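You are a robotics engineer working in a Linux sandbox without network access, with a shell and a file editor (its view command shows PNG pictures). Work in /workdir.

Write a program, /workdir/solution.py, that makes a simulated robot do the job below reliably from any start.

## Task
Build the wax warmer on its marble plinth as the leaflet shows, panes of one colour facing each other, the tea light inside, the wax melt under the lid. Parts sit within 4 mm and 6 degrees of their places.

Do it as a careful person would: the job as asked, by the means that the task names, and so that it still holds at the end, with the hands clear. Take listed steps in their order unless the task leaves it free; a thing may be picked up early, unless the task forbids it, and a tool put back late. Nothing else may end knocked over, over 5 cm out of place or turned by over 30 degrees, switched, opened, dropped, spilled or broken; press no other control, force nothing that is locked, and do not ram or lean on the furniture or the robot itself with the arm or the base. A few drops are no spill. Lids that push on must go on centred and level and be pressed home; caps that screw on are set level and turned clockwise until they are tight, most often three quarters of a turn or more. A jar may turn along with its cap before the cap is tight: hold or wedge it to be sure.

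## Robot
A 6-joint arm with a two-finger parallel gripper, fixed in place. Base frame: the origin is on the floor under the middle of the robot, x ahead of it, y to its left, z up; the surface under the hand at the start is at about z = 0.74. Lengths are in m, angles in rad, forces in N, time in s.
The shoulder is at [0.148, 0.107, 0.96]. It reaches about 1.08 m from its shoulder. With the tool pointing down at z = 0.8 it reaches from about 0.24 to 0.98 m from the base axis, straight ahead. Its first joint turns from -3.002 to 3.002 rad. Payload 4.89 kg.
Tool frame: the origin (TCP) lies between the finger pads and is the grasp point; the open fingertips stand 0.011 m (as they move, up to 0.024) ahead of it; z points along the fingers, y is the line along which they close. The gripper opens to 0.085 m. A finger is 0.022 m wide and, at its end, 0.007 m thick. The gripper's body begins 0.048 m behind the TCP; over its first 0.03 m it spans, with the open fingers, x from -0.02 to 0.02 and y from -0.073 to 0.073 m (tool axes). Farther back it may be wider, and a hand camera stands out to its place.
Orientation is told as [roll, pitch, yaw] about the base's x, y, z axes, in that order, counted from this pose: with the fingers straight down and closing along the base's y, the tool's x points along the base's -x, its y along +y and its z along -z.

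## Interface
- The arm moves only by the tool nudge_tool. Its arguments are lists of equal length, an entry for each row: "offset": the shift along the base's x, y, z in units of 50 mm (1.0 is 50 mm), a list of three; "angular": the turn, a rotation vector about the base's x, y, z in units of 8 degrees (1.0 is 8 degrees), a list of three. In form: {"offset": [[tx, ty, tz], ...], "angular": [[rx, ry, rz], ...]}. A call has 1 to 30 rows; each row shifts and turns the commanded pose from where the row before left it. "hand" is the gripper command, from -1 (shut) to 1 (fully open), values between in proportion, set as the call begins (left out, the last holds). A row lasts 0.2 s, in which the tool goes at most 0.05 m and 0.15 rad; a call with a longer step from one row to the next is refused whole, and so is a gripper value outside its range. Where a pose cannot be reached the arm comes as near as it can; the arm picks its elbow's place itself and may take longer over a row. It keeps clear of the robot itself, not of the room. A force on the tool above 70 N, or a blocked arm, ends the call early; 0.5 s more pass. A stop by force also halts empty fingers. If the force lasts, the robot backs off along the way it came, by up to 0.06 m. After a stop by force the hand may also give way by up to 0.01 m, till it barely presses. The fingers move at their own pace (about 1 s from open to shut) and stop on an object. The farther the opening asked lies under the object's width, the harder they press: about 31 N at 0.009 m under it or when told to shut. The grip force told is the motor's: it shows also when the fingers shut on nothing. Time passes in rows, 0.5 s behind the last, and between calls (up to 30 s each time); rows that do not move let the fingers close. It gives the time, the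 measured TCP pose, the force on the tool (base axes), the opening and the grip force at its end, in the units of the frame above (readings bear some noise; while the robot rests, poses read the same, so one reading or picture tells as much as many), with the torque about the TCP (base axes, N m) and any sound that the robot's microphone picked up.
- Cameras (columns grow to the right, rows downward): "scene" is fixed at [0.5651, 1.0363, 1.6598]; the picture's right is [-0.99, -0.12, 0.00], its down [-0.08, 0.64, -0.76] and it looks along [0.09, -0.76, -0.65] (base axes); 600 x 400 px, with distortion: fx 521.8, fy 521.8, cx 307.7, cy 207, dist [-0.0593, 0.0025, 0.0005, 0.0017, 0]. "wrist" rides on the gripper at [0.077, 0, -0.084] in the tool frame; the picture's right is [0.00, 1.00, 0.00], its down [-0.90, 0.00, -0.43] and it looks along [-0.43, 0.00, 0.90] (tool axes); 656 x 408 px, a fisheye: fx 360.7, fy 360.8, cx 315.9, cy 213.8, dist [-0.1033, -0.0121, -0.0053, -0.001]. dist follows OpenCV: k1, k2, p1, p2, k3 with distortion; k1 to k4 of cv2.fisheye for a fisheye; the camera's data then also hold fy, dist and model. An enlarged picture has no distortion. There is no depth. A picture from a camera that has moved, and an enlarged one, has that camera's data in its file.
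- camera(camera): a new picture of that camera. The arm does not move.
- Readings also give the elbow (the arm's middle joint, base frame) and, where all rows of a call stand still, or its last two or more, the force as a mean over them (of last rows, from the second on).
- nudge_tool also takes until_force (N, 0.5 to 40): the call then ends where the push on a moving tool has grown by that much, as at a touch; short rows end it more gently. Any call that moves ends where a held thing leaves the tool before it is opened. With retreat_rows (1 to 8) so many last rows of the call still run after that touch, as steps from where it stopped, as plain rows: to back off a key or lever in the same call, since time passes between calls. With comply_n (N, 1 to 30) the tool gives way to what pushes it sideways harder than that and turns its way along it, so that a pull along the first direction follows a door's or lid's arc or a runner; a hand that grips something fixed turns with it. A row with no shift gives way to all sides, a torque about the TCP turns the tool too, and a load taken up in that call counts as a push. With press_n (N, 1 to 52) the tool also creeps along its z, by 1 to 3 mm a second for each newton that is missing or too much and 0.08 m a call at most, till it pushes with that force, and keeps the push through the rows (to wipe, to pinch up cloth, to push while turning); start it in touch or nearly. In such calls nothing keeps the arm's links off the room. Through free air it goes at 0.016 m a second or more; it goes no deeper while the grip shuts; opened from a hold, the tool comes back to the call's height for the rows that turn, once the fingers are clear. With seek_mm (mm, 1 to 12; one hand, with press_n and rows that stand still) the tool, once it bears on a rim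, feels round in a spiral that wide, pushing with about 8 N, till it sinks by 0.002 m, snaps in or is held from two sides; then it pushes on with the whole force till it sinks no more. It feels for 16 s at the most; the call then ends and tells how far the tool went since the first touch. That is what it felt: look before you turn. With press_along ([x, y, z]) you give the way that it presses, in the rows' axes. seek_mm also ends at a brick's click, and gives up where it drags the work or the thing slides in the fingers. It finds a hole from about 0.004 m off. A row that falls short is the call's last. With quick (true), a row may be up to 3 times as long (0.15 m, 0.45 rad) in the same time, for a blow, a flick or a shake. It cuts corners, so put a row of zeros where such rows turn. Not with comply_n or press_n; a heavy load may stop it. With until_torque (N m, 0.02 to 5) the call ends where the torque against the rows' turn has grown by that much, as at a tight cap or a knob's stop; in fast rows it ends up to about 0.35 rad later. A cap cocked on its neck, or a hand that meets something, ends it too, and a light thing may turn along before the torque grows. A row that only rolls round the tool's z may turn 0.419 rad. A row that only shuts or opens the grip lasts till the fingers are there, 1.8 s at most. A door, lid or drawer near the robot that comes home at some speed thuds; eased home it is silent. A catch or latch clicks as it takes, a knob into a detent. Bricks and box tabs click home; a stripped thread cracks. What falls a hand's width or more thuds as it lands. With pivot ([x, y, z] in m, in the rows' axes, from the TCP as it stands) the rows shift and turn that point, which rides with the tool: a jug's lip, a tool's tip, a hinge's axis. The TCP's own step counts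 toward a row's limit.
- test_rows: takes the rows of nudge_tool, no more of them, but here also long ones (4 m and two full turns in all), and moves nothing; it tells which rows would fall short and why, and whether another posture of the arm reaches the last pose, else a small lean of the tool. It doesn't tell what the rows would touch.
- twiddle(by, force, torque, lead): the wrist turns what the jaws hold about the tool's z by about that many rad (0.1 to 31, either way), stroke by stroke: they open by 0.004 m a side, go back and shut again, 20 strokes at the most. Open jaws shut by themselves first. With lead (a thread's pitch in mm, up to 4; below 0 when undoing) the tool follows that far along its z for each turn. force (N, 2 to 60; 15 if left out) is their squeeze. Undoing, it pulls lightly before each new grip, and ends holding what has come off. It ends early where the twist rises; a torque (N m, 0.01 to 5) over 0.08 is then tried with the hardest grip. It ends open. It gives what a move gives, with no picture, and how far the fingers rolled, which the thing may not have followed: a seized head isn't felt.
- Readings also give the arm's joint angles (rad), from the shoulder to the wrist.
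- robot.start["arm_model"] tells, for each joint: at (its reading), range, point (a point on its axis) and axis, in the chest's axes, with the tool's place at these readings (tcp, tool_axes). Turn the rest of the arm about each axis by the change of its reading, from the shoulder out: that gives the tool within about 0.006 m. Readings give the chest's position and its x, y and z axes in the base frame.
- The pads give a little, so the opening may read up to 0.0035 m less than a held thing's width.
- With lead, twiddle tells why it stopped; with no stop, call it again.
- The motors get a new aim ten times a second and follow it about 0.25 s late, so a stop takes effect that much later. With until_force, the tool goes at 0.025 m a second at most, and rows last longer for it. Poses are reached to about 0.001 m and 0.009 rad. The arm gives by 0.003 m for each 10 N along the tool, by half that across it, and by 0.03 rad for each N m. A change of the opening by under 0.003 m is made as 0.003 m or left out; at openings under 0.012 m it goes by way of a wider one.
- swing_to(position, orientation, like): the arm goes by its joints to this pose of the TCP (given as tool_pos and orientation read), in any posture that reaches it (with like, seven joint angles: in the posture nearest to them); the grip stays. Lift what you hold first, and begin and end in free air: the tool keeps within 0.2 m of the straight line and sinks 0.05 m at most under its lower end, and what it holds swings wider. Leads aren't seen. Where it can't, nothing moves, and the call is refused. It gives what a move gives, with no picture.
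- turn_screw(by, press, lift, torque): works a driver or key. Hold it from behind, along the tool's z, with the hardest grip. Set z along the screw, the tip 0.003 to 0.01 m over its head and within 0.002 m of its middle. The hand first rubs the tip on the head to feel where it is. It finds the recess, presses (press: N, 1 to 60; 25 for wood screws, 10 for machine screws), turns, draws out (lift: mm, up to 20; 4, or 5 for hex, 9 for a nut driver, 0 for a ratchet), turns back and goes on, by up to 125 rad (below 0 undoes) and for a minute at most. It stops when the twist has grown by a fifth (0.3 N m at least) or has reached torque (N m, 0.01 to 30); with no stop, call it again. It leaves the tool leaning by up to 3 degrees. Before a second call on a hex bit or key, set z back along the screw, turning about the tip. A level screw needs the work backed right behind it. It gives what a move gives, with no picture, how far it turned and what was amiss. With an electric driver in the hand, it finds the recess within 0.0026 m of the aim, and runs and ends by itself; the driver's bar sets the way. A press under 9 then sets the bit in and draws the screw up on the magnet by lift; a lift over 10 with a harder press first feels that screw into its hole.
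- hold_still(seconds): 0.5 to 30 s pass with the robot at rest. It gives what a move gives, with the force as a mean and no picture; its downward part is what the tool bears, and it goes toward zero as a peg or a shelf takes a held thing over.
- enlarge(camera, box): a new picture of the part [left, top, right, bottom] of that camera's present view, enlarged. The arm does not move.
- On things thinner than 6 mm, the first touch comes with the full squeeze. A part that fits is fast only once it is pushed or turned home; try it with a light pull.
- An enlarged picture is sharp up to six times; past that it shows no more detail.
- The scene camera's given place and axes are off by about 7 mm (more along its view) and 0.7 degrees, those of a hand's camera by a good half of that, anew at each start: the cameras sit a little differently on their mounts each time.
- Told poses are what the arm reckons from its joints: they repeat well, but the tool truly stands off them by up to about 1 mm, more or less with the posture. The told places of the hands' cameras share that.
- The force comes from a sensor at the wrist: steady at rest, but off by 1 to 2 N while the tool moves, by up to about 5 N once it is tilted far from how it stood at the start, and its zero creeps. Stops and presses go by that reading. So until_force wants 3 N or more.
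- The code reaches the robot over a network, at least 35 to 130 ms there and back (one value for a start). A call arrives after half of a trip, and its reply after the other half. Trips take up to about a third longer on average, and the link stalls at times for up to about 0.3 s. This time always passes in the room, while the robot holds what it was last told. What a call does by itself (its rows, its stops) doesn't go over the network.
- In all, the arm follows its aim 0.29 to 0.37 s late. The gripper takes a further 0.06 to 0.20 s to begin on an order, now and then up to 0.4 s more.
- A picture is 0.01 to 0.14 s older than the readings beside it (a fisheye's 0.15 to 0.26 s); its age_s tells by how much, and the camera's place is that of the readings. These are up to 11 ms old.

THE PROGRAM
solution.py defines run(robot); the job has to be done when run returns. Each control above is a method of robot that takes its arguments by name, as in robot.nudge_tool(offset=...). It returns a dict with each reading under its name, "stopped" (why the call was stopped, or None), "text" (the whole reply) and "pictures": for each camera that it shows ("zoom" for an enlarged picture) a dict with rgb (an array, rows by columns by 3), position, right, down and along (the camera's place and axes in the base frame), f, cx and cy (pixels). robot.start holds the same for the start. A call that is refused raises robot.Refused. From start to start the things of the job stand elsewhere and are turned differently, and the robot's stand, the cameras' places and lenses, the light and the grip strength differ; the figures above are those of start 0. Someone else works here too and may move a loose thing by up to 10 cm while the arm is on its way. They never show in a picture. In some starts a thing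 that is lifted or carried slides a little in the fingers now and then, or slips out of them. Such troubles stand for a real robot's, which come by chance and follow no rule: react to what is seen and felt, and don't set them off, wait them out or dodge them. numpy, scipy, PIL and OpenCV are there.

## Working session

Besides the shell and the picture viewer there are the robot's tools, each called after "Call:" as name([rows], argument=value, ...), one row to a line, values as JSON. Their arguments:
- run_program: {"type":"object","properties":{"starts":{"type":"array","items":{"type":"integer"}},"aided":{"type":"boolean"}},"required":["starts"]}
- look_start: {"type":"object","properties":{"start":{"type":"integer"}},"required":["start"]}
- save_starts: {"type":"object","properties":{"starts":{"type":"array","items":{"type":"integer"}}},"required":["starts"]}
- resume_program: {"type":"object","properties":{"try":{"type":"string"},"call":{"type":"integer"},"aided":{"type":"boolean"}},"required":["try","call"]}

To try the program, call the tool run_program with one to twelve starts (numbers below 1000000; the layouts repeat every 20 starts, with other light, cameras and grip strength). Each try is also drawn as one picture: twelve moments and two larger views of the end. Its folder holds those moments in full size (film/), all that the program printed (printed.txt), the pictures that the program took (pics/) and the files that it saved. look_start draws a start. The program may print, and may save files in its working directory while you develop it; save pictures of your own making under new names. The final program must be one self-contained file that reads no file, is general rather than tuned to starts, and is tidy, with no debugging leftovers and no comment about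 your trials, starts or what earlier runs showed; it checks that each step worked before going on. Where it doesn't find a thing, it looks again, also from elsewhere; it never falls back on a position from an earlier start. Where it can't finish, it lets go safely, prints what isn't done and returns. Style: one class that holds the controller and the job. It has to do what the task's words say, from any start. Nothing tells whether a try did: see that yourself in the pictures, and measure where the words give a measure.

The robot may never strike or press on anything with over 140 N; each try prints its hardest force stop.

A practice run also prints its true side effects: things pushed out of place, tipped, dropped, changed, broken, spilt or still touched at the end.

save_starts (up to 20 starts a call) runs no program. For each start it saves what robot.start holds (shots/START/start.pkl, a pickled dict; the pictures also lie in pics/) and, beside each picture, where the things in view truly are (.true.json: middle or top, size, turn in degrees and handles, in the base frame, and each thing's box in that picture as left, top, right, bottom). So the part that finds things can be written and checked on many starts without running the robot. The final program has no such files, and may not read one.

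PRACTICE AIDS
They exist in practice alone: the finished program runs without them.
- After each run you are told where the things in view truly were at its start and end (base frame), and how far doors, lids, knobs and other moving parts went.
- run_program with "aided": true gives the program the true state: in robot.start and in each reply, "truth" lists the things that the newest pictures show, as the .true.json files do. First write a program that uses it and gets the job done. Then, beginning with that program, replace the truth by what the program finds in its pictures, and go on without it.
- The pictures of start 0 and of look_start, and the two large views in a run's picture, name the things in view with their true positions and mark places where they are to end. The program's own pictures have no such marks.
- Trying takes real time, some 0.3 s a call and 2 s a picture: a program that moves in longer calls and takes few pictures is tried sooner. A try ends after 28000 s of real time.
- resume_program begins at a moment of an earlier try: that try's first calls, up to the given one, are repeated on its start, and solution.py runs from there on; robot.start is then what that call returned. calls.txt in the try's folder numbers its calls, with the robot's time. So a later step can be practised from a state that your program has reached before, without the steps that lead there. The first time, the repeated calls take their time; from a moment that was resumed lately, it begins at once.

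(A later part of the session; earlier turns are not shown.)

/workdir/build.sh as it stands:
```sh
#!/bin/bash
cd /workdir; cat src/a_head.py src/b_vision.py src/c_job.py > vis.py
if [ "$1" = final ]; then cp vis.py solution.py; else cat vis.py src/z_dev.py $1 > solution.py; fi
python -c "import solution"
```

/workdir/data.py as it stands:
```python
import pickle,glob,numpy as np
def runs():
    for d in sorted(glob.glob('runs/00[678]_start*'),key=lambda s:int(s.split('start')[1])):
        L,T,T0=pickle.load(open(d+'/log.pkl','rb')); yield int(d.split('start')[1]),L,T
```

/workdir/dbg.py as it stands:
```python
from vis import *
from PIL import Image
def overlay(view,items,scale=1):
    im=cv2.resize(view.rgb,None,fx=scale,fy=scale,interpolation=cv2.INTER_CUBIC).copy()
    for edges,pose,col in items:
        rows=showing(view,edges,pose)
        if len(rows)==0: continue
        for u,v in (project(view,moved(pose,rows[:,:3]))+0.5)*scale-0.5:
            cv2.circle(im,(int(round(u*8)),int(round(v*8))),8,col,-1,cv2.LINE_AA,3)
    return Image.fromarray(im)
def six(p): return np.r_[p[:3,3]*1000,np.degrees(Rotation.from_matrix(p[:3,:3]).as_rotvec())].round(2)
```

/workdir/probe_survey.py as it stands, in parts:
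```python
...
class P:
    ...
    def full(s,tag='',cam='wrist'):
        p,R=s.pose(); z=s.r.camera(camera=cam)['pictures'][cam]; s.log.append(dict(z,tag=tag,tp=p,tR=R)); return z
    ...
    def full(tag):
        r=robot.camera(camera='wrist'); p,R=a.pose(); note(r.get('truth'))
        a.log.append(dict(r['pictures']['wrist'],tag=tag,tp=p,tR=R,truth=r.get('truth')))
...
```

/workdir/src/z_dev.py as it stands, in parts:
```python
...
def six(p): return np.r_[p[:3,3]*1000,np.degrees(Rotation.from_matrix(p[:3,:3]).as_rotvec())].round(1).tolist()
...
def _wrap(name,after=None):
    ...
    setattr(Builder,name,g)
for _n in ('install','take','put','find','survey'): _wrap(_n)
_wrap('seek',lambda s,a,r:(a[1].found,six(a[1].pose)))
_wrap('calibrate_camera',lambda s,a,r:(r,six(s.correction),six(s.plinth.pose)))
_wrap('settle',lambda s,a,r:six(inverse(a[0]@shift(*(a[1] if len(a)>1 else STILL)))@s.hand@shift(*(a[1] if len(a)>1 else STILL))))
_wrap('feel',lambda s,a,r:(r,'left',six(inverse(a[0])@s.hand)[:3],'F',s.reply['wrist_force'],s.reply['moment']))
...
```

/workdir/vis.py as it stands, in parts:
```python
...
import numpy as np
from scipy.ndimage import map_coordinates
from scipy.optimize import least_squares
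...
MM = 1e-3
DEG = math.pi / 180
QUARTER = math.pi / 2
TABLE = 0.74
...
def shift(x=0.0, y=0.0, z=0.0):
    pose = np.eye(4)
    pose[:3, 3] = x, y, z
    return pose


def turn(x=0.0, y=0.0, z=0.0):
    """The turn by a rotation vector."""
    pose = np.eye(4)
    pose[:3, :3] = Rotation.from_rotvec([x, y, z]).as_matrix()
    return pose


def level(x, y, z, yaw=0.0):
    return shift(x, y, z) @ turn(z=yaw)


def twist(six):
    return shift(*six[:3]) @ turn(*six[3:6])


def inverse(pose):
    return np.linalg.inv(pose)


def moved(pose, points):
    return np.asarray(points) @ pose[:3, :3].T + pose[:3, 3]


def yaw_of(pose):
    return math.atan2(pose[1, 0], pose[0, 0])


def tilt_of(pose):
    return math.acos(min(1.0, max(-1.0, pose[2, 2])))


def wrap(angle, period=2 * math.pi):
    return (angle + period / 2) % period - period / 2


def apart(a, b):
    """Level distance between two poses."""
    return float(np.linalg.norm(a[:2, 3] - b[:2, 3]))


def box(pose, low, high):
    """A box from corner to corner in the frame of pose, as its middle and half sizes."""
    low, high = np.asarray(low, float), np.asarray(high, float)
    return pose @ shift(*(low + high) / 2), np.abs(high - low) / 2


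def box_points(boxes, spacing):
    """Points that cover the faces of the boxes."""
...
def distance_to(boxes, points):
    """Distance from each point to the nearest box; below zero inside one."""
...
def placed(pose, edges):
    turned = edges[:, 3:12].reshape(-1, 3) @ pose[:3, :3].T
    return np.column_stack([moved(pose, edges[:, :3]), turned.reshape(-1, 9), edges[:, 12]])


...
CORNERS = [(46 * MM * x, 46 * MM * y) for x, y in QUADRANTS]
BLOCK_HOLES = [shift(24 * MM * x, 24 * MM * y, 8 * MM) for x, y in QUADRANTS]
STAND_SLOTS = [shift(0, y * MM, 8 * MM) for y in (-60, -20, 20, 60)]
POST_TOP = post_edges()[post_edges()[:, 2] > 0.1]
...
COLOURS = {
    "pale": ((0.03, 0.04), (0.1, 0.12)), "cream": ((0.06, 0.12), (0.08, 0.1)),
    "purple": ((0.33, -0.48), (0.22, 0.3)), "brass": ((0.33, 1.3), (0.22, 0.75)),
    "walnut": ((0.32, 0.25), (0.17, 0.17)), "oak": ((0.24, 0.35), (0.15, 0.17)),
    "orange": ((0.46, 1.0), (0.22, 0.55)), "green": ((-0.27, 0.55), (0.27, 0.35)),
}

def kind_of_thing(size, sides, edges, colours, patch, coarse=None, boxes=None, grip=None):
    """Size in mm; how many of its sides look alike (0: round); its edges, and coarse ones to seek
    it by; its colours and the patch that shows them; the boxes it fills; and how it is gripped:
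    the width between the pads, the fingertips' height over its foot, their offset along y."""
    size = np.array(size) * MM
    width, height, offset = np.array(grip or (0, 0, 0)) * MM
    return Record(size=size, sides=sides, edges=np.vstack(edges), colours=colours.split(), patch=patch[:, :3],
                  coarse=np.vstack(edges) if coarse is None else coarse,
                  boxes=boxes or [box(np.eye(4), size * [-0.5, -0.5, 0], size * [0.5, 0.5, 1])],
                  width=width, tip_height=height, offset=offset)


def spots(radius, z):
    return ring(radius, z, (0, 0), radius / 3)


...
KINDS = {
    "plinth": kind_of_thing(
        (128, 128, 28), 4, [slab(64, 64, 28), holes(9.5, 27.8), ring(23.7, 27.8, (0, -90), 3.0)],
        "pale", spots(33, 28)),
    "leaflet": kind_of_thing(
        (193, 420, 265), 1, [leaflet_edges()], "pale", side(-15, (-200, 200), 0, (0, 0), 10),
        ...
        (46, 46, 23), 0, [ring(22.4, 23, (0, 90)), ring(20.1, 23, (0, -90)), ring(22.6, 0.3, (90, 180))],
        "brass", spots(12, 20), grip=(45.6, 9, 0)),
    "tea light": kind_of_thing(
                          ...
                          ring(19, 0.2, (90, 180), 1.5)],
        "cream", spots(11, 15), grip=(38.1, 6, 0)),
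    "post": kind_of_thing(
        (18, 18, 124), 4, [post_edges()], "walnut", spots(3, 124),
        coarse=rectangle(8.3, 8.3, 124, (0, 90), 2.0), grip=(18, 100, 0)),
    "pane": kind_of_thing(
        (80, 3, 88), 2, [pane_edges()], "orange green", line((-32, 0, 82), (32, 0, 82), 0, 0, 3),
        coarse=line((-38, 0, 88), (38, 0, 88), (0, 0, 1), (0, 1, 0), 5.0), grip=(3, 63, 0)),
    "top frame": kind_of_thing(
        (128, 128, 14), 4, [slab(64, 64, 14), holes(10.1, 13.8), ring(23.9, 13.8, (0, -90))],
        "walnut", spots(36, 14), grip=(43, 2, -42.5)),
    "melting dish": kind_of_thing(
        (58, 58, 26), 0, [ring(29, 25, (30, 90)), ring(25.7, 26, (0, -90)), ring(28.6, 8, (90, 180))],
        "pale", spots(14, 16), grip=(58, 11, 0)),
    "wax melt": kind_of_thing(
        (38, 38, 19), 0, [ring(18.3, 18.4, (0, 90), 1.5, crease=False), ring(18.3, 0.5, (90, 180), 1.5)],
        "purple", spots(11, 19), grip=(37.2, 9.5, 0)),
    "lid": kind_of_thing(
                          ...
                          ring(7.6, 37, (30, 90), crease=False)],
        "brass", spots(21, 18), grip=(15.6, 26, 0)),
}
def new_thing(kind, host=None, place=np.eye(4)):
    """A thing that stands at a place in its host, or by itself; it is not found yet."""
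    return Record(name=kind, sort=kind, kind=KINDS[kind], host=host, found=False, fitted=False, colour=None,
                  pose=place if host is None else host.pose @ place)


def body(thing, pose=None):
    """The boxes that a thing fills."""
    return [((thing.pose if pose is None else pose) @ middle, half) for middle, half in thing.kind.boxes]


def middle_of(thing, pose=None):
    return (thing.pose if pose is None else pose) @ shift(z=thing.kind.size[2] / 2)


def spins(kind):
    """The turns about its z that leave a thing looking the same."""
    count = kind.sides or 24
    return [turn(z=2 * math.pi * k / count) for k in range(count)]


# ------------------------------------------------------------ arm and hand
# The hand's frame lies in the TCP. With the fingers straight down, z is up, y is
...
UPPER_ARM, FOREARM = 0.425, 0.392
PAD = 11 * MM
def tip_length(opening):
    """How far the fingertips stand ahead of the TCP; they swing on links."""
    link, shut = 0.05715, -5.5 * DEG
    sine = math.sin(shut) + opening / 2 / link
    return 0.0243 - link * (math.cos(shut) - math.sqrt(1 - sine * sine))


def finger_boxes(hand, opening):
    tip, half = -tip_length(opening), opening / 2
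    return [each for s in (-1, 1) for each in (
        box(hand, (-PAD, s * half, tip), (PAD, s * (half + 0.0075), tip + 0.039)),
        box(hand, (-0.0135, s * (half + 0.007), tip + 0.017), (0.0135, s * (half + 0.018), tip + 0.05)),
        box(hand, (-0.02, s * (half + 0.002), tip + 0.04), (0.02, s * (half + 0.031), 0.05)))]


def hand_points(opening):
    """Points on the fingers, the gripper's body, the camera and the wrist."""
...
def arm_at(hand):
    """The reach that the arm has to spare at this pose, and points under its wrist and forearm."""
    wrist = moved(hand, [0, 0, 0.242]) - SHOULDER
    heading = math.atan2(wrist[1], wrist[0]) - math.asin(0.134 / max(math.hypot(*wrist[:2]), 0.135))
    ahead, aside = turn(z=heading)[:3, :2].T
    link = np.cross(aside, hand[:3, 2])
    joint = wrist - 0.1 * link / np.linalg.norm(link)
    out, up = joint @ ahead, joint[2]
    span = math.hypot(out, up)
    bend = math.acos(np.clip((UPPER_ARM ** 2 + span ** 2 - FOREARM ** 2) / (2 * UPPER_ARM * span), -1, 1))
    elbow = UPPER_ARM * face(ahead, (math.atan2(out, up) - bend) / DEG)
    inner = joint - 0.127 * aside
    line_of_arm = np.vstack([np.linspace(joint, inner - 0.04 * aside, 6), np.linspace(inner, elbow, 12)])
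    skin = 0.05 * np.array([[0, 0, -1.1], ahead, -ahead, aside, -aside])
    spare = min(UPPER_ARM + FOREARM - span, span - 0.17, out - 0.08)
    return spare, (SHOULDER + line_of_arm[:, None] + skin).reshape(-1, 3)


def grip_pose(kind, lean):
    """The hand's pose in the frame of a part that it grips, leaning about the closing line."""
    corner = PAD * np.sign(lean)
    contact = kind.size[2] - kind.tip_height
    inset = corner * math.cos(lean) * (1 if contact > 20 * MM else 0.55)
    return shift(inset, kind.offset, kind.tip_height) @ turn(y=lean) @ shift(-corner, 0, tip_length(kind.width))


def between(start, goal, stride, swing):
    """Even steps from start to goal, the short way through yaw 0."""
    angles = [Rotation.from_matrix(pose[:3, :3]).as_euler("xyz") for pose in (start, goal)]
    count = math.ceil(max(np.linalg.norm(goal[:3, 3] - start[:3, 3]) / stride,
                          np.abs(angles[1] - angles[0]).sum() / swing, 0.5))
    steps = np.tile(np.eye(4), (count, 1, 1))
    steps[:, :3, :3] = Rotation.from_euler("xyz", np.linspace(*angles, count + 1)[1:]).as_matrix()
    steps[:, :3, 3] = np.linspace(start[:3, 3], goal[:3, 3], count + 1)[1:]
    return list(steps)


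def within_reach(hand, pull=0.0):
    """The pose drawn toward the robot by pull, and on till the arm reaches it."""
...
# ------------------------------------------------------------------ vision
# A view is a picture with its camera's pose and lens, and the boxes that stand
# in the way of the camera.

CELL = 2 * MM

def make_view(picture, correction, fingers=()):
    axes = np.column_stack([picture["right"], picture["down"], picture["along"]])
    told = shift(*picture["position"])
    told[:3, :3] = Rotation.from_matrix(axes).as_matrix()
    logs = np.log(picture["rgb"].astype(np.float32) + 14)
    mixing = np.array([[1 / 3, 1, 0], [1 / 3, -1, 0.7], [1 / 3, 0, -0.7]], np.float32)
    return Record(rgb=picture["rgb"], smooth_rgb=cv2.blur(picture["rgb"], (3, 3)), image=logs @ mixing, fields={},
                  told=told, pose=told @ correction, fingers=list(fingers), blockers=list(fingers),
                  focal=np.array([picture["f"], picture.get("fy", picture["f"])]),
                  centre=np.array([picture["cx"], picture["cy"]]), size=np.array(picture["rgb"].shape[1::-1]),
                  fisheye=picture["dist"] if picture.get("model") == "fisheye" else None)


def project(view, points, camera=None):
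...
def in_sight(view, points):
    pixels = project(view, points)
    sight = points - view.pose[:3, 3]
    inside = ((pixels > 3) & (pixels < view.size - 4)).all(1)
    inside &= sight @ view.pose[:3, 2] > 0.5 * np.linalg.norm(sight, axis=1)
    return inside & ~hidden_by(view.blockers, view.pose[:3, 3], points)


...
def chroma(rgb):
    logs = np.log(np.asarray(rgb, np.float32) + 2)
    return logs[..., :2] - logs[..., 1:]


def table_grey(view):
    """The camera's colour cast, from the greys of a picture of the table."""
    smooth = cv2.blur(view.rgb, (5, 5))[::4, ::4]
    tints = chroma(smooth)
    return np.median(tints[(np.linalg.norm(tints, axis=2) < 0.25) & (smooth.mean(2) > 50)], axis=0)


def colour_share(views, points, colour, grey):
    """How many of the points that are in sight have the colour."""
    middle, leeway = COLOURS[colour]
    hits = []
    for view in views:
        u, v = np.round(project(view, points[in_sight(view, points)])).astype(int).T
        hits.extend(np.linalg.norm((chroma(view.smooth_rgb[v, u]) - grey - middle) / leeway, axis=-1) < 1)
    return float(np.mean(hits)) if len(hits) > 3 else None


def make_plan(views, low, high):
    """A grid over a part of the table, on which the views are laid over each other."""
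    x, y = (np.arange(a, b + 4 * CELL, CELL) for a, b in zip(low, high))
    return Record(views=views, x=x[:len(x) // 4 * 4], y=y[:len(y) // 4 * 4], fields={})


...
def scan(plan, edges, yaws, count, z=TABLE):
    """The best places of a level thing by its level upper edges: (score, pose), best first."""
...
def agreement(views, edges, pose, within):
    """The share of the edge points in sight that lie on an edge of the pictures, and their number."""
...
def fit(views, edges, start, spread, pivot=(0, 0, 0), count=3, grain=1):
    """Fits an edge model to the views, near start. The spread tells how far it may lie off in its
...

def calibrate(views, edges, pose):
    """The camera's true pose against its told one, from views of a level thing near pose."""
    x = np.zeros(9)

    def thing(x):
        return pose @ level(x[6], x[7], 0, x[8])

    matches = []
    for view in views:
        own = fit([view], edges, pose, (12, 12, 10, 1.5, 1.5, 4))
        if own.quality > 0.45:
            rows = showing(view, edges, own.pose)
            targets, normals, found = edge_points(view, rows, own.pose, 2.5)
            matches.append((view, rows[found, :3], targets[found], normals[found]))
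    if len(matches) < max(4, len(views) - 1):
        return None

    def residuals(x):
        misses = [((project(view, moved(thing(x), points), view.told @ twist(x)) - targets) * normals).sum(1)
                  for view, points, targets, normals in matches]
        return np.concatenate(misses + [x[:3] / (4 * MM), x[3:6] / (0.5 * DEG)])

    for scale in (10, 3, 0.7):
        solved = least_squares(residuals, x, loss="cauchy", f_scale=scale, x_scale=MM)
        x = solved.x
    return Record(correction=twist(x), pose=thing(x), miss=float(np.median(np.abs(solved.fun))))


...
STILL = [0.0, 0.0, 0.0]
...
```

View /workdir/m.png

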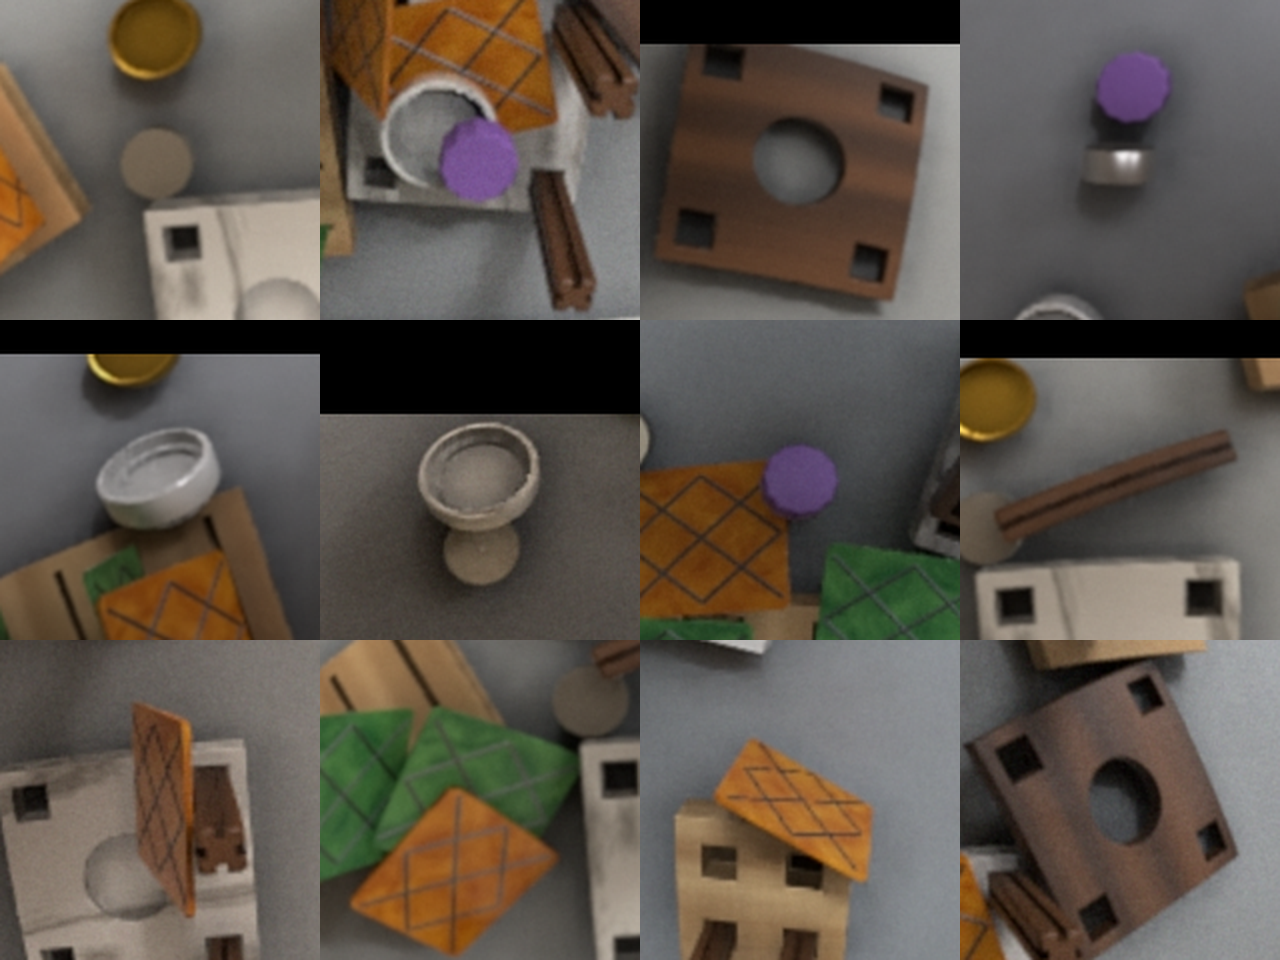

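```bash
cd /workdir && python - <<'EOF'
import pickle,numpy as np,glob
s=pickle.load(open('shots/3/start.pkl','rb'))
print([k for k in s]); 
for j in s['arm_model']['joints'] if 'joints' in s['arm_model'] else s['arm_model']: print(j)
EOF
cat t11.py | head -50; ls runs/013_start40/*.jpg | wc -l; grep -n "spot green" -B3 runs/013_start40/log.txt | cut -c1-120
```

```text
['stopped', 'text', 'time', 'tool_pos', 'orientation', 'wrist_force', 'moment', 'opening', 'grip_force', 'joint angles', 'elbow', 'chest position', 'chest axes', 'pictures', 'arm_model']
at
range
point
axis
slides
tcp
tool_axes
from t9 import *
# planner dry run: kinematic robot, perfect vision
import vis
for s,L,T in runs():
    if len(sys.argv)>1 and str(s) not in sys.argv[1:]: continue
    b,V=builder(s,L,T)
    b.find([b.plinth,b.leaflet],V)
    for t in b.things:
        if t.name in N: b.relocate(t,truth(T,t.name))
    def send(steps,rest=0,**o):
        if len(steps): b.aim=b.hand=steps[-1]; b.rows+=len(steps); b.minspare=min([b.minspare]+[arm_at(p)[0] for p in steps])
        if 'hand' in o: b.opening=(o['hand']+1)*0.0425
        if b.held: b.held.pose=b.hand@b.in_hand
        return False
    b.send=send; b.rows=0; b.minspare=1; b.aim=b.hand=level(*b.plinth.pose[:2,3],0.92,-1.5)
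    out=[]; t0=time.time()
    for st in b.steps():
        p=st.part
        try:
            g=b.choose_grip(st); b.travel(b.hover_for(p,p.pose@g)); b.glide(p.pose@g); b.opening=p.kind.width
            b.held,b.in_hand=p,inverse(g); o='%s %d/%d'%(p.name[:4],np.degrees(yaw_of(b.hand)),np.degrees(tilt_of(b.hand)))
            b.glide(within_reach(shift(z=12*MM+(p.host.kind.size[2]-8*MM if p.host else 10*MM))@b.aim)); p.host=None
            spin=b.choose_spin(st,b.in_hand)[1]; h=st.host.pose@st.place@spin@g
            b.travel(within_reach(shift(z=st.depth+.014)@h@shift(0 if p.kind.sides else .025))); b.glide(h); b.held=None; p.host=st.host
            b.glide(b.hover_for(p,h)); out.append(o+'>%d'%np.degrees(yaw_of(h)))
        except RuntimeError as e:
            out.append('!!'+str(e)); b.held=None; p.host=st.host; p.pose=st.host.pose@st.place; b.aim=b.hand=level(0.5,0,1.05)
    print(s,six(b.leaflet.pose)[:2].round(),' '.join(out),b.rows,'spare %.3f'%b.minspare,round(time.time()-t0,1),flush=True)
106
212- 343.8   set_opening (np.float64(0.017), 0.0168, 0.0) cpu 0.0
213- 343.8   fit#68 336 [8, 8, 0, 0, 0, 4] d [-0.0, 0.4, 0.0, 0.0, -0.0, 0.1] q 0.91 n 179
214- 343.8   fit#69 288 [2, 2, 0, 2, 2, 3] d [0.3, -0.5, -0.0, -0.4, -0.8, -0.5] q 0.97 n 80
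215: 343.8   spot green pane (True, [722.7, -174.0, 748.0, -0.5, -0.7, -6.9]) cpu 0.5
--
235- 386.1   set_opening (np.float64(0.017), 0.0168, 0.1) cpu 0.0
236- 386.1   fit#74 336 [8, 8, 0, 0, 0, 4] d [0.2, 0.2, -0.0, 0.0, 0.0, -0.0] q 0.93 n 214
237- 386.1   fit#75 288 [2, 2, 0, 2, 2, 3] d [0.0, 0.2, -0.0, -0.3, -0.4, -0.3] q 0.95 n 81
238: 386.1   spot green pane (True, [713.5, -253.0, 748.0, -0.3, -0.4, -6.6]) cpu 0.5
```

```bash
cd /workdir && python - <<'EOF'
import pickle,numpy as np,glob
s=pickle.load(open('shots/3/start.pkl','rb'))
print(s['arm_model']['range'], s['arm_model']['at'])
EOF
cat t9.py | head -30
```

```text
[[-2.96706, 2.96706], [-1.65806, 1.95477], [0.0, 0.0], [0.03491, 2.86234], [-1.15192, 4.76475], [-2.96706, 2.96706], [-3.05433, 3.05433]] [0.24801, -0.24295, 0.0, 2.12215, 1.87885, 1.5708, 0.24731]
from dbg import *
from data import runs
from t4 import truth,N
import pickle,time,sys
FLIP=np.diag([-1.,1,-1,1])
class Fake:
    def __init__(s,start): s.start=start
def hand_of(l):
    t=shift(*l['tp']); t[:3,:3]=l['tR']; return t@FLIP
def builder(s,L,T,cal=True):
    b=Builder(Fake(pickle.load(open(f'shots/{s%20}/start.pkl','rb'))))
    V=[make_view(l,np.eye(4),[(m,h+.004) for m,h in finger_boxes(hand_of(l),0.085)]) for l in L if l['tag']=='survey']
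    b.grey=np.median([table_grey(v) for v in V],0); b.survey=lambda: V
    return b,V
if __name__=='__main__':
  for s,L,T in runs():
    t0=time.time(); b,V=builder(s,L,T); out=[]
    try:
        b.find([b.plinth,b.leaflet],V)
        out=[six(b.leaflet.pose)[[0,1,5]].round().tolist()]
        if 'leaflet' in T:
            lf=T['leaflet'][0]; tp=level(*lf['centre'][:2],TABLE,np.radians(lf['yaw']+90))@shift(-0.0965)
            out+=[six(inverse(tp)@b.leaflet.pose)[[0,1,5]].round().tolist()]
        C=[make_view(l,np.eye(4),finger_boxes(hand_of(l),0.085)) for l in L if 'plinth' in l['tag']]+[v for v in V if in_sight(v,moved(b.plinth.pose,spots(60,28)[:,:3])).mean()>0.9]
        c=calibrate(C,b.plinth.kind.edges,b.plinth.pose)
        if c:
            d=truth(T,'plinth')[:3,3]-c.pose[:3,3]; b.correction=shift(*(d@V[0].told[:3,:3]))@c.correction; b.relocate(b.plinth,truth(T,'plinth'))
        out.append(bool(c))
        b.find([b.leaflet,b.block,b.stand]+b.loose,V)
    except RuntimeError as e: out.append(e)
```

View /workdir/runs/013_start40/fit074.jpg

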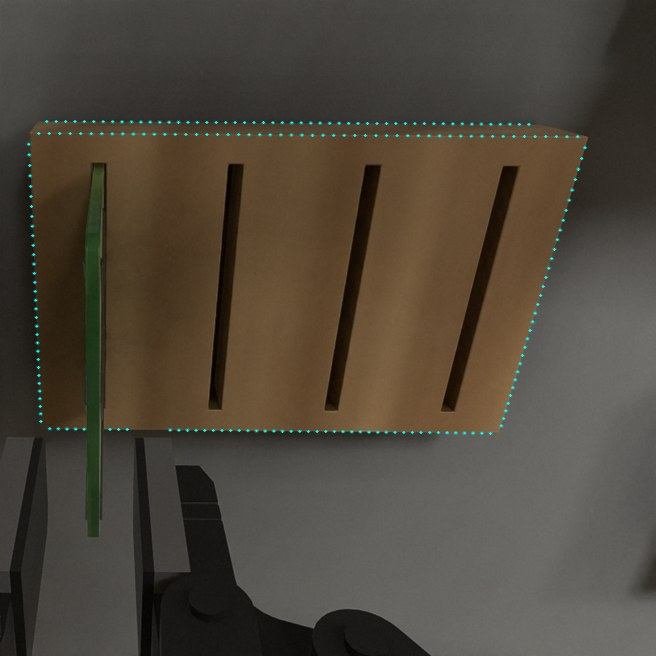

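```bash
cd /workdir && mkdir -p old && cp -r src old/src_013 && python - <<'EOF'
p='src/a_head.py'; s=open(p).read()

# ---- kinds
a=s.index('def kind_of_thing('); b=s.index('def spots(')
s=s[:a]+'''def kind_of_thing(size, sides, edges, colours, patch, coarse=None, boxes=None, reversible=False):
    """Size in mm; how many of its sides look alike (0: round); its edges, and coarse ones to seek it
    by; its colours and the patch that shows them; the boxes it fills; whether either end may be up."""
    size = np.array(size) * MM
    spins = [turn(z=2 * math.pi * k / (sides or 24)) for k in range(sides or 24)]
    flips = [shift(z=size[2]) @ turn(x=math.pi) @ spin for spin in spins if reversible]
    return Record(size=size, sides=sides, edges=np.vstack(edges), colours=colours.split(), patch=patch[:, :3],
                  coarse=np.vstack(edges) if coarse is None else coarse, spins=spins, likenesses=spins + flips,
                  boxes=boxes or [box(np.eye(4), size * [-0.5, -0.5, 0], size * [0.5, 0.5, 1])])


'''+s[b:]
import re
for g,r in (("(45.6, 9, 0)",0),("(38.1, 6, 0)",0),("(18, 100, 0)",1),("(3, 63, 0)",1),("(43, 2, -42.5)",1),("(58, 11, 0)",0),("(37.2, 9.5, 0)",1),("(15.6, 26, 0)",0)):
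    assert ", grip="+g in s
    s=s.replace(", grip="+g, ", reversible=True" if r else "")
s=s.replace('''    return Record(name=kind, sort=kind, kind=KINDS[kind], host=host, found=False, fitted=False, colour=None,
                  pose=place if host is None else host.pose @ place)
''','''    return Record(name=kind, sort=kind, kind=KINDS[kind], colours=KINDS[kind].colours, host=host,
                  pose=place if host is None else host.pose @ place, found=False, fitted=False,
                  misses=0, views=[], failed_grips=[])
''')
a=s.index('def spins(kind)'); b=s.index('# ------------------------------------------------------------ arm and hand')
s=s[:a]+'''def lies_at(thing, pose, goal, distance, angle):
    """Whether the pose is the goal, within a distance and an angle, or looks the same."""
    off = inverse(middle_of(thing, goal)) @ middle_of(thing, pose)
    angles = [Rotation.from_matrix((off @ like)[:3, :3]).magnitude() if thing.kind.sides else tilt_of(off @ like)
              for like in thing.kind.likenesses]
    return np.linalg.norm(off[:3, 3]) < distance and min(angles) < angle


def laid_flat(thing, pose):
    """The pose with a face flat on the table, if it is nearly so."""
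    axis = max(np.vstack([pose[:3, :3].T, -pose[:3, :3].T]), key=lambda axis: axis[2])
    middle = middle_of(thing, pose)[:3, 3]
    flat = shift(*middle) @ turn(*np.cross(axis, [0, 0, 1])) @ shift(*-middle) @ pose
    gap = box_points(body(thing, flat), 1)[:, 2].min() - TABLE
    return shift(z=-gap) @ flat if axis[2] > math.cos(3 * DEG) and abs(gap) < 2 * MM else pose


def seat_of(step):
    """The pose that a step gives its part."""
    return step.place if step.host is None else step.host.pose @ step.place


'''+s[b:]

# ---- arm
s=s.replace('''    spare = min(UPPER_ARM + FOREARM - span, span - 0.17, out - 0.08)
''','''    roll = wrap(math.atan2(link @ hand[:3, 1], link @ hand[:3, 0]) + yaw_of(hand)) - yaw_of(hand)
    spare = min(UPPER_ARM + FOREARM - span, span - 0.17, out - 0.08, 0.1 * (165 * DEG - abs(roll)))
''')
a=s.index('def grip_pose('); b=s.index('def between(')
s=s[:a]+'''def new_grip(width, lean, x, y, z, edgewise=False):
    """A grip, given in mm and degrees: the hand leans about its closing line, with the middle of its
    fingertips at x, y, z of the part. It closes along the part's y or, edgewise, along its x."""
    tips = turn(z=QUARTER * edgewise) @ shift(x * MM, y * MM, z * MM)
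    return Record(width=width * MM, edgewise=edgewise, tips=tips[:3, 3],
                  pose=tips @ turn(y=lean * DEG) @ shift(z=tip_length(width * MM)))


def top_grips(width, height, y=0, reach=11):
    """Grips from above, with the fingertips at a height over the part's foot; a leaning tip's lower
    corner goes past the part's middle by reach."""
    return [new_grip(width, lean, np.sign(lean) * (reach - 11) * math.cos(lean * DEG), y,
                     height + PAD / MM * abs(math.sin(lean * DEG))) for lean in (0, -8, 8, -16, 16, -24, 24, -32, 32)]


def slant_grips(width, reach, z, edgewise=False):
    """Grips for a part that has fallen over; the tips go past its middle by no more than reach."""
    return [new_grip(width, s * lean, s * (PAD / MM * math.cos(lean * DEG) - reach), 0, z, edgewise)
            for lean in (16, 28, 36, 44, 52, 60, 68) for s in (-1, 1)]


# For each part the grips to build it in with, and those that only serve to stand it up again.
GRIPS = {
    "candle cup": (top_grips(45.6, 9, reach=6), slant_grips(45.6, 11, 12)),
    "tea light": (top_grips(38.1, 6, reach=6), slant_grips(38.1, 10, 12)),
    "post": (top_grips(18, 100), slant_grips(18, 7, 95) + slant_grips(18, 7, 65)),
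    "pane": (top_grips(3, 63), slant_grips(3, -12, 58) + [grip for reach in (9, 1) for z in (52, 70)
                                                          for grip in slant_grips(80, reach, z, True)]),
    "top frame": (top_grips(43, 2, -42.5, reach=6), []),
    "melting dish": (top_grips(58, 11, reach=6), slant_grips(58, 11, 14)),
    "wax melt": (top_grips(37.2, 9.5, reach=6), slant_grips(37.2, 11, 12)),
    "lid": (top_grips(15.6, 26, reach=6), slant_grips(15.6, 8, 32)),
}


'''+s[b:]
open(p,'w').write(s)

p='src/b_vision.py'; s=open(p).read()
s=s.replace('''def colour_share(views, points, colour, grey):
    """How many of the points that are in sight have the colour."""
    middle, leeway = COLOURS[colour]
    hits = []
    for view in views:
        u, v = np.round(project(view, points[in_sight(view, points)])).astype(int).T
        hits.extend(np.linalg.norm((chroma(view.smooth_rgb[v, u]) - grey - middle) / leeway, axis=-1) < 1)
''','''def has_colour(rgb, colour, grey):
    middle, leeway = COLOURS[colour]
    return np.linalg.norm((chroma(rgb) - grey - middle) / leeway, axis=-1) < 1


def alike(colour, other):
    """Whether the one colour may be taken for the other."""
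    (a, a_leeway), (b, b_leeway) = np.array(COLOURS[colour]), np.array(COLOURS[other])
    return np.linalg.norm((a - b) / (a_leeway + b_leeway)) < 1


def colour_share(views, points, colour, grey):
    """How many of the points that are in sight have the colour."""
    hits = []
    for view in views:
        u, v = np.round(project(view, points[in_sight(view, points)])).astype(int).T
        hits.extend(has_colour(view.smooth_rgb[v, u], colour, grey))
''')
s=s.replace('''                  told=told, pose=told @ correction, fingers=list(fingers), blockers=list(fingers),
''','''                  told=told, pose=told @ correction, fingers=list(fingers), load=list(load), blockers=list(fingers),
''').replace("def make_view(picture, correction, fingers=()):","def make_view(picture, correction, fingers=(), load=()):")
s=s.replace('''# A view is a picture with its camera's pose and lens, and the boxes that stand
# in the way of the camera.
''','''# A view is a picture with its camera's pose and lens, and the boxes that stand
# in the way of the camera: the fingers, their load and other things.
''')
s=s.replace('''def calibrate(views, edges, pose):''','''def evidence(view, colour, grey, known):
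    """How much each pixel speaks for a lost thing of this colour, from -1 to 1. Where a known thing
    may hide it or be taken for it, a pixel says little."""
    brightness = view.smooth_rgb.mean(2)
    match = has_colour(view.smooth_rgb, colour, grey) & (brightness > 12)
    if alike(colour, "pale"):
        match &= brightness > 1.12 * cv2.medianBlur(brightness.astype(np.uint8), 151)
    marks = np.where(match, 1.0, -1.0).astype(np.float32)
    covers = [(view.fingers + view.load, True)]
    covers += [(body(thing), any(alike(colour, other) for other in thing.colours)) for thing in known]
    for boxes, confusing in covers:
        for pose, half in boxes:
            points = box_points([(pose, half + 2 * MM)], 30 * MM)
            points = points[(points - view.pose[:3, 3]) @ view.pose[:3, 2] > 20 * MM]
            if len(points) > 2:
                hull = cv2.convexHull(np.round(project(view, points)).astype(np.int32))
                covered = cv2.fillConvexPoly(np.zeros(marks.shape, np.uint8), hull, 1) > 0
                marks[covered] = np.clip(marks[covered], -0.2, 0.2 if confusing else 1)
    return cv2.copyMakeBorder(cv2.GaussianBlur(marks, (0, 0), 1.5), 1, 1, 1, 1, cv2.BORDER_CONSTANT, value=0)


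def votes(views, marks, points):
    """The evidence for the points, summed over the views."""
    total = 0
    for view, picture in zip(views, marks):
        u, v = np.moveaxis(np.clip(project(view, points) + 1.5, 0, view.size + 1).astype(int), -1, 0)
        total = total + picture[v, u]
    return total


def blobs(views, marks, low, high, cell, count):
    """The middles of the places over a part of the table with the most evidence."""
    axes = [np.arange(a, b, cell) for a, b in zip((*low, TABLE + 2 * MM), (*high, TABLE + 0.19))]
    grid = np.stack(np.meshgrid(*axes, indexing="ij"), -1)
    weight = np.maximum(votes(views, marks, grid) - 1.05, 0) ** 2
    found = []
    for _ in range(count):
        density = gaussian_filter(weight, 12 * MM / cell, mode="constant")
        if density.max() <= 0:
            break
        near = np.linalg.norm(grid - grid[np.unravel_index(density.argmax(), density.shape)], axis=-1) < 0.07
        found.append(np.average(grid[near], axis=0, weights=weight[near] + 1e-9))
        weight[near] = 0
    return found


def tumbled_poses(views, marks, kind, near, boxes, count):
    """The poses near a point, turned in any way, that best explain the evidence."""
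    random = np.random.default_rng(0)
    middle = np.array([0, 0, kind.size[2] / 2])
    model = 0.93 * (kind.edges[random.permutation(len(kind.edges))[:90], :3] - middle)
    boxes = [each for each in boxes if apart(each[0], shift(*near)) < 0.2]

    def scores(turns, places):
        points = np.einsum("kij,nj->kni", turns.as_matrix(), model) + places[:, None]
        some = points[:, :16].reshape(-1, 3)
        buried = (distance_to(boxes, some) < -3 * MM) | (some[:, 2] < TABLE - 2 * MM)
        return votes(views, marks, points).mean(1) / len(views) - buried.reshape(len(places), -1).mean(1)

    turns, places = Rotation.from_quat(random.normal(size=(6000, 4))), near + random.normal(0, 9 * MM, (6000, 3))
    best = np.argsort(-scores(turns, places))[:50]
    for scale in (1, 0.7, 0.5, 0.35, 0.25, 0.15, 0.1):
        parents = np.repeat(best, 50)
        noise = random.normal(0, scale, (len(parents), 6)) * (np.arange(len(parents)) % 50 > 0)[:, None]
        turns = Rotation.from_rotvec(noise[:, 3:] * 14 * DEG) * turns[parents]
        places = places[parents] + noise[:, :3] * 7 * MM
        result = scores(turns, places).reshape(-1, 50)
        best = (50 * np.arange(len(result)) + result.argmax(1))[np.argsort(-result.max(1))]
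    return [shift(*places[k]) @ turn(*turns[k].as_rotvec()) @ shift(*-middle) for k in best[:count]]


def calibrate(views, edges, pose):''')
open(p,'w').write(s)
p='src/a_head.py'; s=open(p).read()
s=s.replace("from scipy.ndimage import map_coordinates","from scipy.ndimage import gaussian_filter, map_coordinates")
open(p,'w').write(s)
EOF
cat > src/c_job.py <<'EOF'
# ----------------------------------------------------------------- the job

SURVEY_PLACES = ((0.38, 0.3), (0.66, 0.3), (0.71, -0.07), (0.42, -0.07), (0.38, -0.44), (0.66, -0.44))
SURVEY_HEIGHT = 1.08
TABLE_AREA = (0.16, -0.78), (1.12, 0.62)
NUDGES = np.array([(0, 0), (0, 1), (0, -1), (1.5, 0), (-1.5, 0), (0, 2), (0, -2), (0, 3), (0, -3)]) * 0.9 * MM


class Builder:
    """Drives the arm and builds the warmer. Whatever goes wrong in a step raises RuntimeError."""

    def __init__(self, robot):
        self.robot = robot
        self.held = self.grip = None
        self.in_hand = np.eye(4)
        self.read(robot.start)
        self.aim = self.hand
        self.correction = np.eye(4)
        self.grey = np.zeros(2)
        self.surveys = 0
        self.lens = make_view(robot.start["pictures"]["wrist"], self.correction)
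        self.mount = inverse(self.hand) @ self.lens.told

        self.plinth, self.leaflet = new_thing("plinth"), new_thing("leaflet")
        self.block, self.stand = new_thing("post block"), new_thing("pane stand")
        self.posts = [new_thing("post", self.block, place) for place in BLOCK_HOLES]
        self.panes = [new_thing("pane", self.stand, place) for place in STAND_SLOTS]
        self.loose = [new_thing(name) for name in
                      ("top frame", "candle cup", "tea light", "wax melt", "melting dish", "lid")]
        self.things = [self.plinth, self.leaflet, self.block, self.stand] + self.loose + self.posts + self.panes
        self.table_places = []

    # ---- moving

    def read(self, reply):
        self.reply = reply
        self.opening = reply["opening"]
        self.hand = shift(*reply["tool_pos"])
        self.hand[:3, :3] = Rotation.from_euler("xyz", reply["orientation"]).as_matrix()
        if self.held:
            self.held.pose = self.hand @ self.in_hand

    def send(self, steps, rest=0, **options):
        """Runs the hand through the steps, a row for each. Tells whether it was stopped on the way."""
        steps = list(steps) + [steps[-1] if steps else self.aim] * rest
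        for first in range(0, len(steps), 30):
            poses = [self.aim] + steps[first:first + 30]
            pairs = list(zip(poses, poses[1:]))
            offsets = [(b[:3, 3] - a[:3, 3]) / 0.05 for a, b in pairs]
            turns = [Rotation.from_matrix(b[:3, :3] @ a[:3, :3].T).as_rotvec() / (8 * DEG) for a, b in pairs]
            self.read(self.robot.nudge_tool(offset=np.array(offsets).tolist(), angular=np.array(turns).tolist(),
                                            **options))
            self.aim = poses[-1]
            off = inverse(self.aim) @ self.hand
            if self.reply["stopped"] or np.linalg.norm(off[:3, 3]) > 3 * MM or tilt_of(off) > 1.5 * DEG:
                self.aim = self.hand
            self.check_hold()
            if self.reply["stopped"]:
                return True
        return False

    def check_hold(self):
        if self.held and self.opening < max(self.grip.width - 6 * MM, 1.2 * MM):
            lost, self.held = self.held, None
            lost.found = False
            raise RuntimeError(f"the {lost.name} has left the fingers")

    def glide(self, *goals, stride=40 * MM, rest=0):
        """A free move through the goals, with a pause at each corner."""
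        steps = []
        for start, goal in zip((self.aim,) + goals, goals):
            if not np.allclose(start, goal, atol=1e-5):
                steps += steps[-1:] + between(start, goal, stride, 0.13)
        if self.send(steps, rest):
            raise RuntimeError(f"the arm was {self.reply['stopped']}")

    def feel(self, goal, force, stride=2 * MM):
        """A slow move that ends at a touch. Tells whether it did."""
        return self.send(between(self.aim, goal, stride, 0.02), until_force=force)

    def set_opening(self, opening):
        self.send([], rest=4, hand=float(np.clip(2 * opening / 0.085 - 1, -1, 1)))

    def settle(self, goal, point=(0, 0, 0), within=0.35 * MM):
        """Brings the hand to the goal so exactly that a point of it is right. The arm ignores the
        smallest steps, so it comes in by a short hop and twist."""
        for _ in range(3):
            self.glide(shift(z=5 * MM) @ goal @ turn(z=1.5 * DEG), goal, stride=15 * MM, rest=1)
            miss = moved(goal, point) - moved(self.hand, point)
            if np.linalg.norm(miss[:2]) < within and tilt_of(inverse(goal) @ self.hand) < 0.3 * DEG:
                break
            self.aim = self.hand
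        if np.linalg.norm(miss) > 3 * MM:
            raise RuntimeError("the arm does not reach the place")
        self.aim = goal

    def rise(self, height):
        self.glide(within_reach(shift(z=max(0, height - self.aim[2, 3])) @ self.aim))

    # ---- keeping clear

    def known(self, *ignored):
        return [thing for thing in self.things
                if thing.found and all(thing is not other for other in (self.held, *ignored))]

    def obstacles(self, *ignored):
        return [each for thing in self.known(*ignored) for each in body(thing)]

    @staticmethod
    def room_at(hand, points, boxes):
        """The reach to spare at a pose, and the gap between all that moves and the boxes."""
        spare, arm = arm_at(hand)
        near = [each for each in boxes if apart(each[0], hand) < 0.5]
        return spare, distance_to(near, np.vstack([moved(hand, points), arm])).min()

    def travel(self, goal):
        """Goes to the goal along the lowest clear way: up, across and down. It stays above the
        height of the loose parts, which someone may have moved."""
        start = self.aim
        boxes = self.obstacles() + [box(shift(z=TABLE), (-0.2, -1, -0.05), (1.3, 1, 0.025))]
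        points = hand_points(self.opening)
        if self.held:
            points = np.vstack([points, box_points(body(self.held, self.in_hand), 10 * MM)])
        ends = [(end[:3, 3], self.room_at(end, points, boxes)[1]) for end in (start, goal)]

        def shortfall(way, enough):
            worst = 0.0
            for a, b in zip(way, way[1:]):
                for pose in between(a, b, 20 * MM, 0.15):
                    wanted = min([25 * MM] + [gap + 0.3 * np.linalg.norm(pose[:3, 3] - end) for end, gap in ends])
                    spare, gap = self.room_at(pose, points, boxes)
                    worst = max(worst, wanted - gap - 2 * MM, -3 * spare)
                    if worst > enough:
                        return worst
            return worst

        ways = [[start, goal]]
        options = itertools.product(np.arange(0, 0.31, 0.025), (0, 0.06, 0.12, 0.2))
        for rise, pull in sorted(options, key=lambda option: option[0] + 0.8 * option[1]):
            first, last = (shift(z=max(start[2, 3], goal[2, 3]) + rise - end[2, 3]) @ end for end in (start, goal))
            ways.append([start, within_reach(first), within_reach(first, pull), within_reach(last, pull),
                         within_reach(last), goal])
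        best, least = None, 18 * MM
        for way in ways:
            lack = shortfall(way, least)
            if lack < least:
                best, least = way, lack
            if least <= 0:
                break
        if best is None:
            raise RuntimeError("there is no clear way for the arm")
        self.glide(*best[1:], rest=2)

    def awkwardness(self, poses, points, boxes):
        """A cost for working at these poses; infinite where the hand cannot be."""
        if abs(yaw_of(poses[0])) > 160 * DEG or tilt_of(poses[0]) > 70 * DEG:
            return math.inf
        if min(arm_at(pose)[0] for pose in poses) < 3 * MM:
            return math.inf
        spare, gap = np.min([self.room_at(pose, points, boxes) for pose in poses], axis=0)
        if min(gap, moved(poses[0], points)[:, 2].min() - TABLE) < 0.3 * MM:
            return math.inf
        return (4 * max(0, 1 - gap / (15 * MM)) ** 2 + max(0, 1 - spare / (25 * MM)) ** 2
                + tilt_of(poses[0]) / (16 * DEG) + 0.3 * (yaw_of(poses[0]) / QUARTER) ** 2)

    # ---- seeing

    def picture(self, points=None):
        """A view of the hand camera, enlarged to the points if there are any."""
        fingers = finger_boxes(self.hand, self.opening)
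        if points is None:
            fingers = [(middle, half + 4 * MM) for middle, half in fingers]
            shot = self.robot.camera(camera="wrist")["pictures"]["wrist"]
        else:
            self.lens.pose = self.hand @ self.mount @ self.correction
            pixels = np.clip(project(self.lens, points), (110, 0), self.lens.size - (110, 1))
            low, high = pixels.min(0), pixels.max(0)
            half = np.clip((high - low).max() / 2 + 8, 55, self.lens.size[1] / 2 - 1)
            middle = np.clip((low + high) / 2, half, self.lens.size - 1 - half)
            frame = [int(value) for value in np.concatenate([middle - half, middle + half])]
            shot = self.robot.enlarge(camera="wrist", box=frame)["pictures"]["zoom"]
        return make_view(shot, self.correction, fingers, body(self.held) if self.held else [])

    def close_up(self, *things):
        return self.picture(box_points([each for thing in things for each in body(thing)], 30 * MM))

    def survey(self):
        """Pictures of the whole table; each survey takes them from other places."""
        dx, dy = ((0, 0), (-0.05, 0.1), (0.04, -0.1))[self.surveys % 3]
        self.surveys += 1
        self.rise(SURVEY_HEIGHT)
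        views = []
        for x, y in SURVEY_PLACES if self.hand[1, 3] > -0.07 else SURVEY_PLACES[::-1]:
            self.glide(within_reach(level(x + dx, y + dy, SURVEY_HEIGHT)), stride=45 * MM, rest=2)
            views.append(self.picture())
        self.grey = np.median([table_grey(view) for view in views], axis=0)
        return views

    def look_around(self, point, size):
        """Enlarged pictures of the space round a point, from above and from three sides."""
        points = box_points([(shift(*point), np.full(3, size / 2))], size)
        boxes, views = self.obstacles(), []
        for back, yaw in ((0.07, -1.3), (0.1, 0), (-0.03, 0), (0.07, 1.3)):
            poses = [within_reach(level(*point[:2], max(point[2] + 0.17, 0.98), yaw) @ shift(-back), pull)
                     for pull in (0, 0.04, 0.08, 0.12)]
            clear = [pose for pose in poses if self.room_at(pose, hand_points(self.opening), boxes)[1] > 20 * MM]
            if clear:
                self.travel(clear[0])
                views.append(self.picture(points))
        return views

    def contents(self, thing):
        """All that stands in the thing or on it."""
        inner = [other for other in self.things if other.host is thing]
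        return inner + [each for other in inner for each in self.contents(other)]

    def relocate(self, thing, pose):
        change = pose @ inverse(thing.pose)
        for each in [thing] + self.contents(thing):
            each.pose, each.found = change @ each.pose, True

    def unblock(self, views, *things):
        """Lets everything but these things stand in the way of the views."""
        boxes = self.obstacles(*things)
        for view in views:
            view.blockers = view.fingers + boxes + ([] if any(thing is self.held for thing in things) else view.load)

    def measure(self, views, thing, spread, pivot=(0, 0, 0)):
        """Fits a thing to the views near where it is thought to be. Gives the fit if it is good."""
        self.unblock(views, thing)
        result = fit(views, thing.kind.edges, thing.pose, spread, pivot)
        return result if result.quality > 0.5 and result.points >= 25 else None

    def tint(self, views, thing, pose):
        """How much of the thing shows its colour."""
        shares = [colour_share(views, moved(pose, thing.kind.patch), colour, self.grey) for colour in thing.colours]
        return max(0.5 if share is None else share for share in shares)

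    def seek(self, plan, thing):
        """Looks for an upright thing and its contents on the plan of the table."""
        group = [(each, inverse(thing.pose) @ each.pose) for each in [thing] + self.contents(thing)]
        members = [each for each, _ in group]
        edges = np.vstack([placed(place, each.kind.coarse) for each, place in group])
        if thing is self.leaflet:
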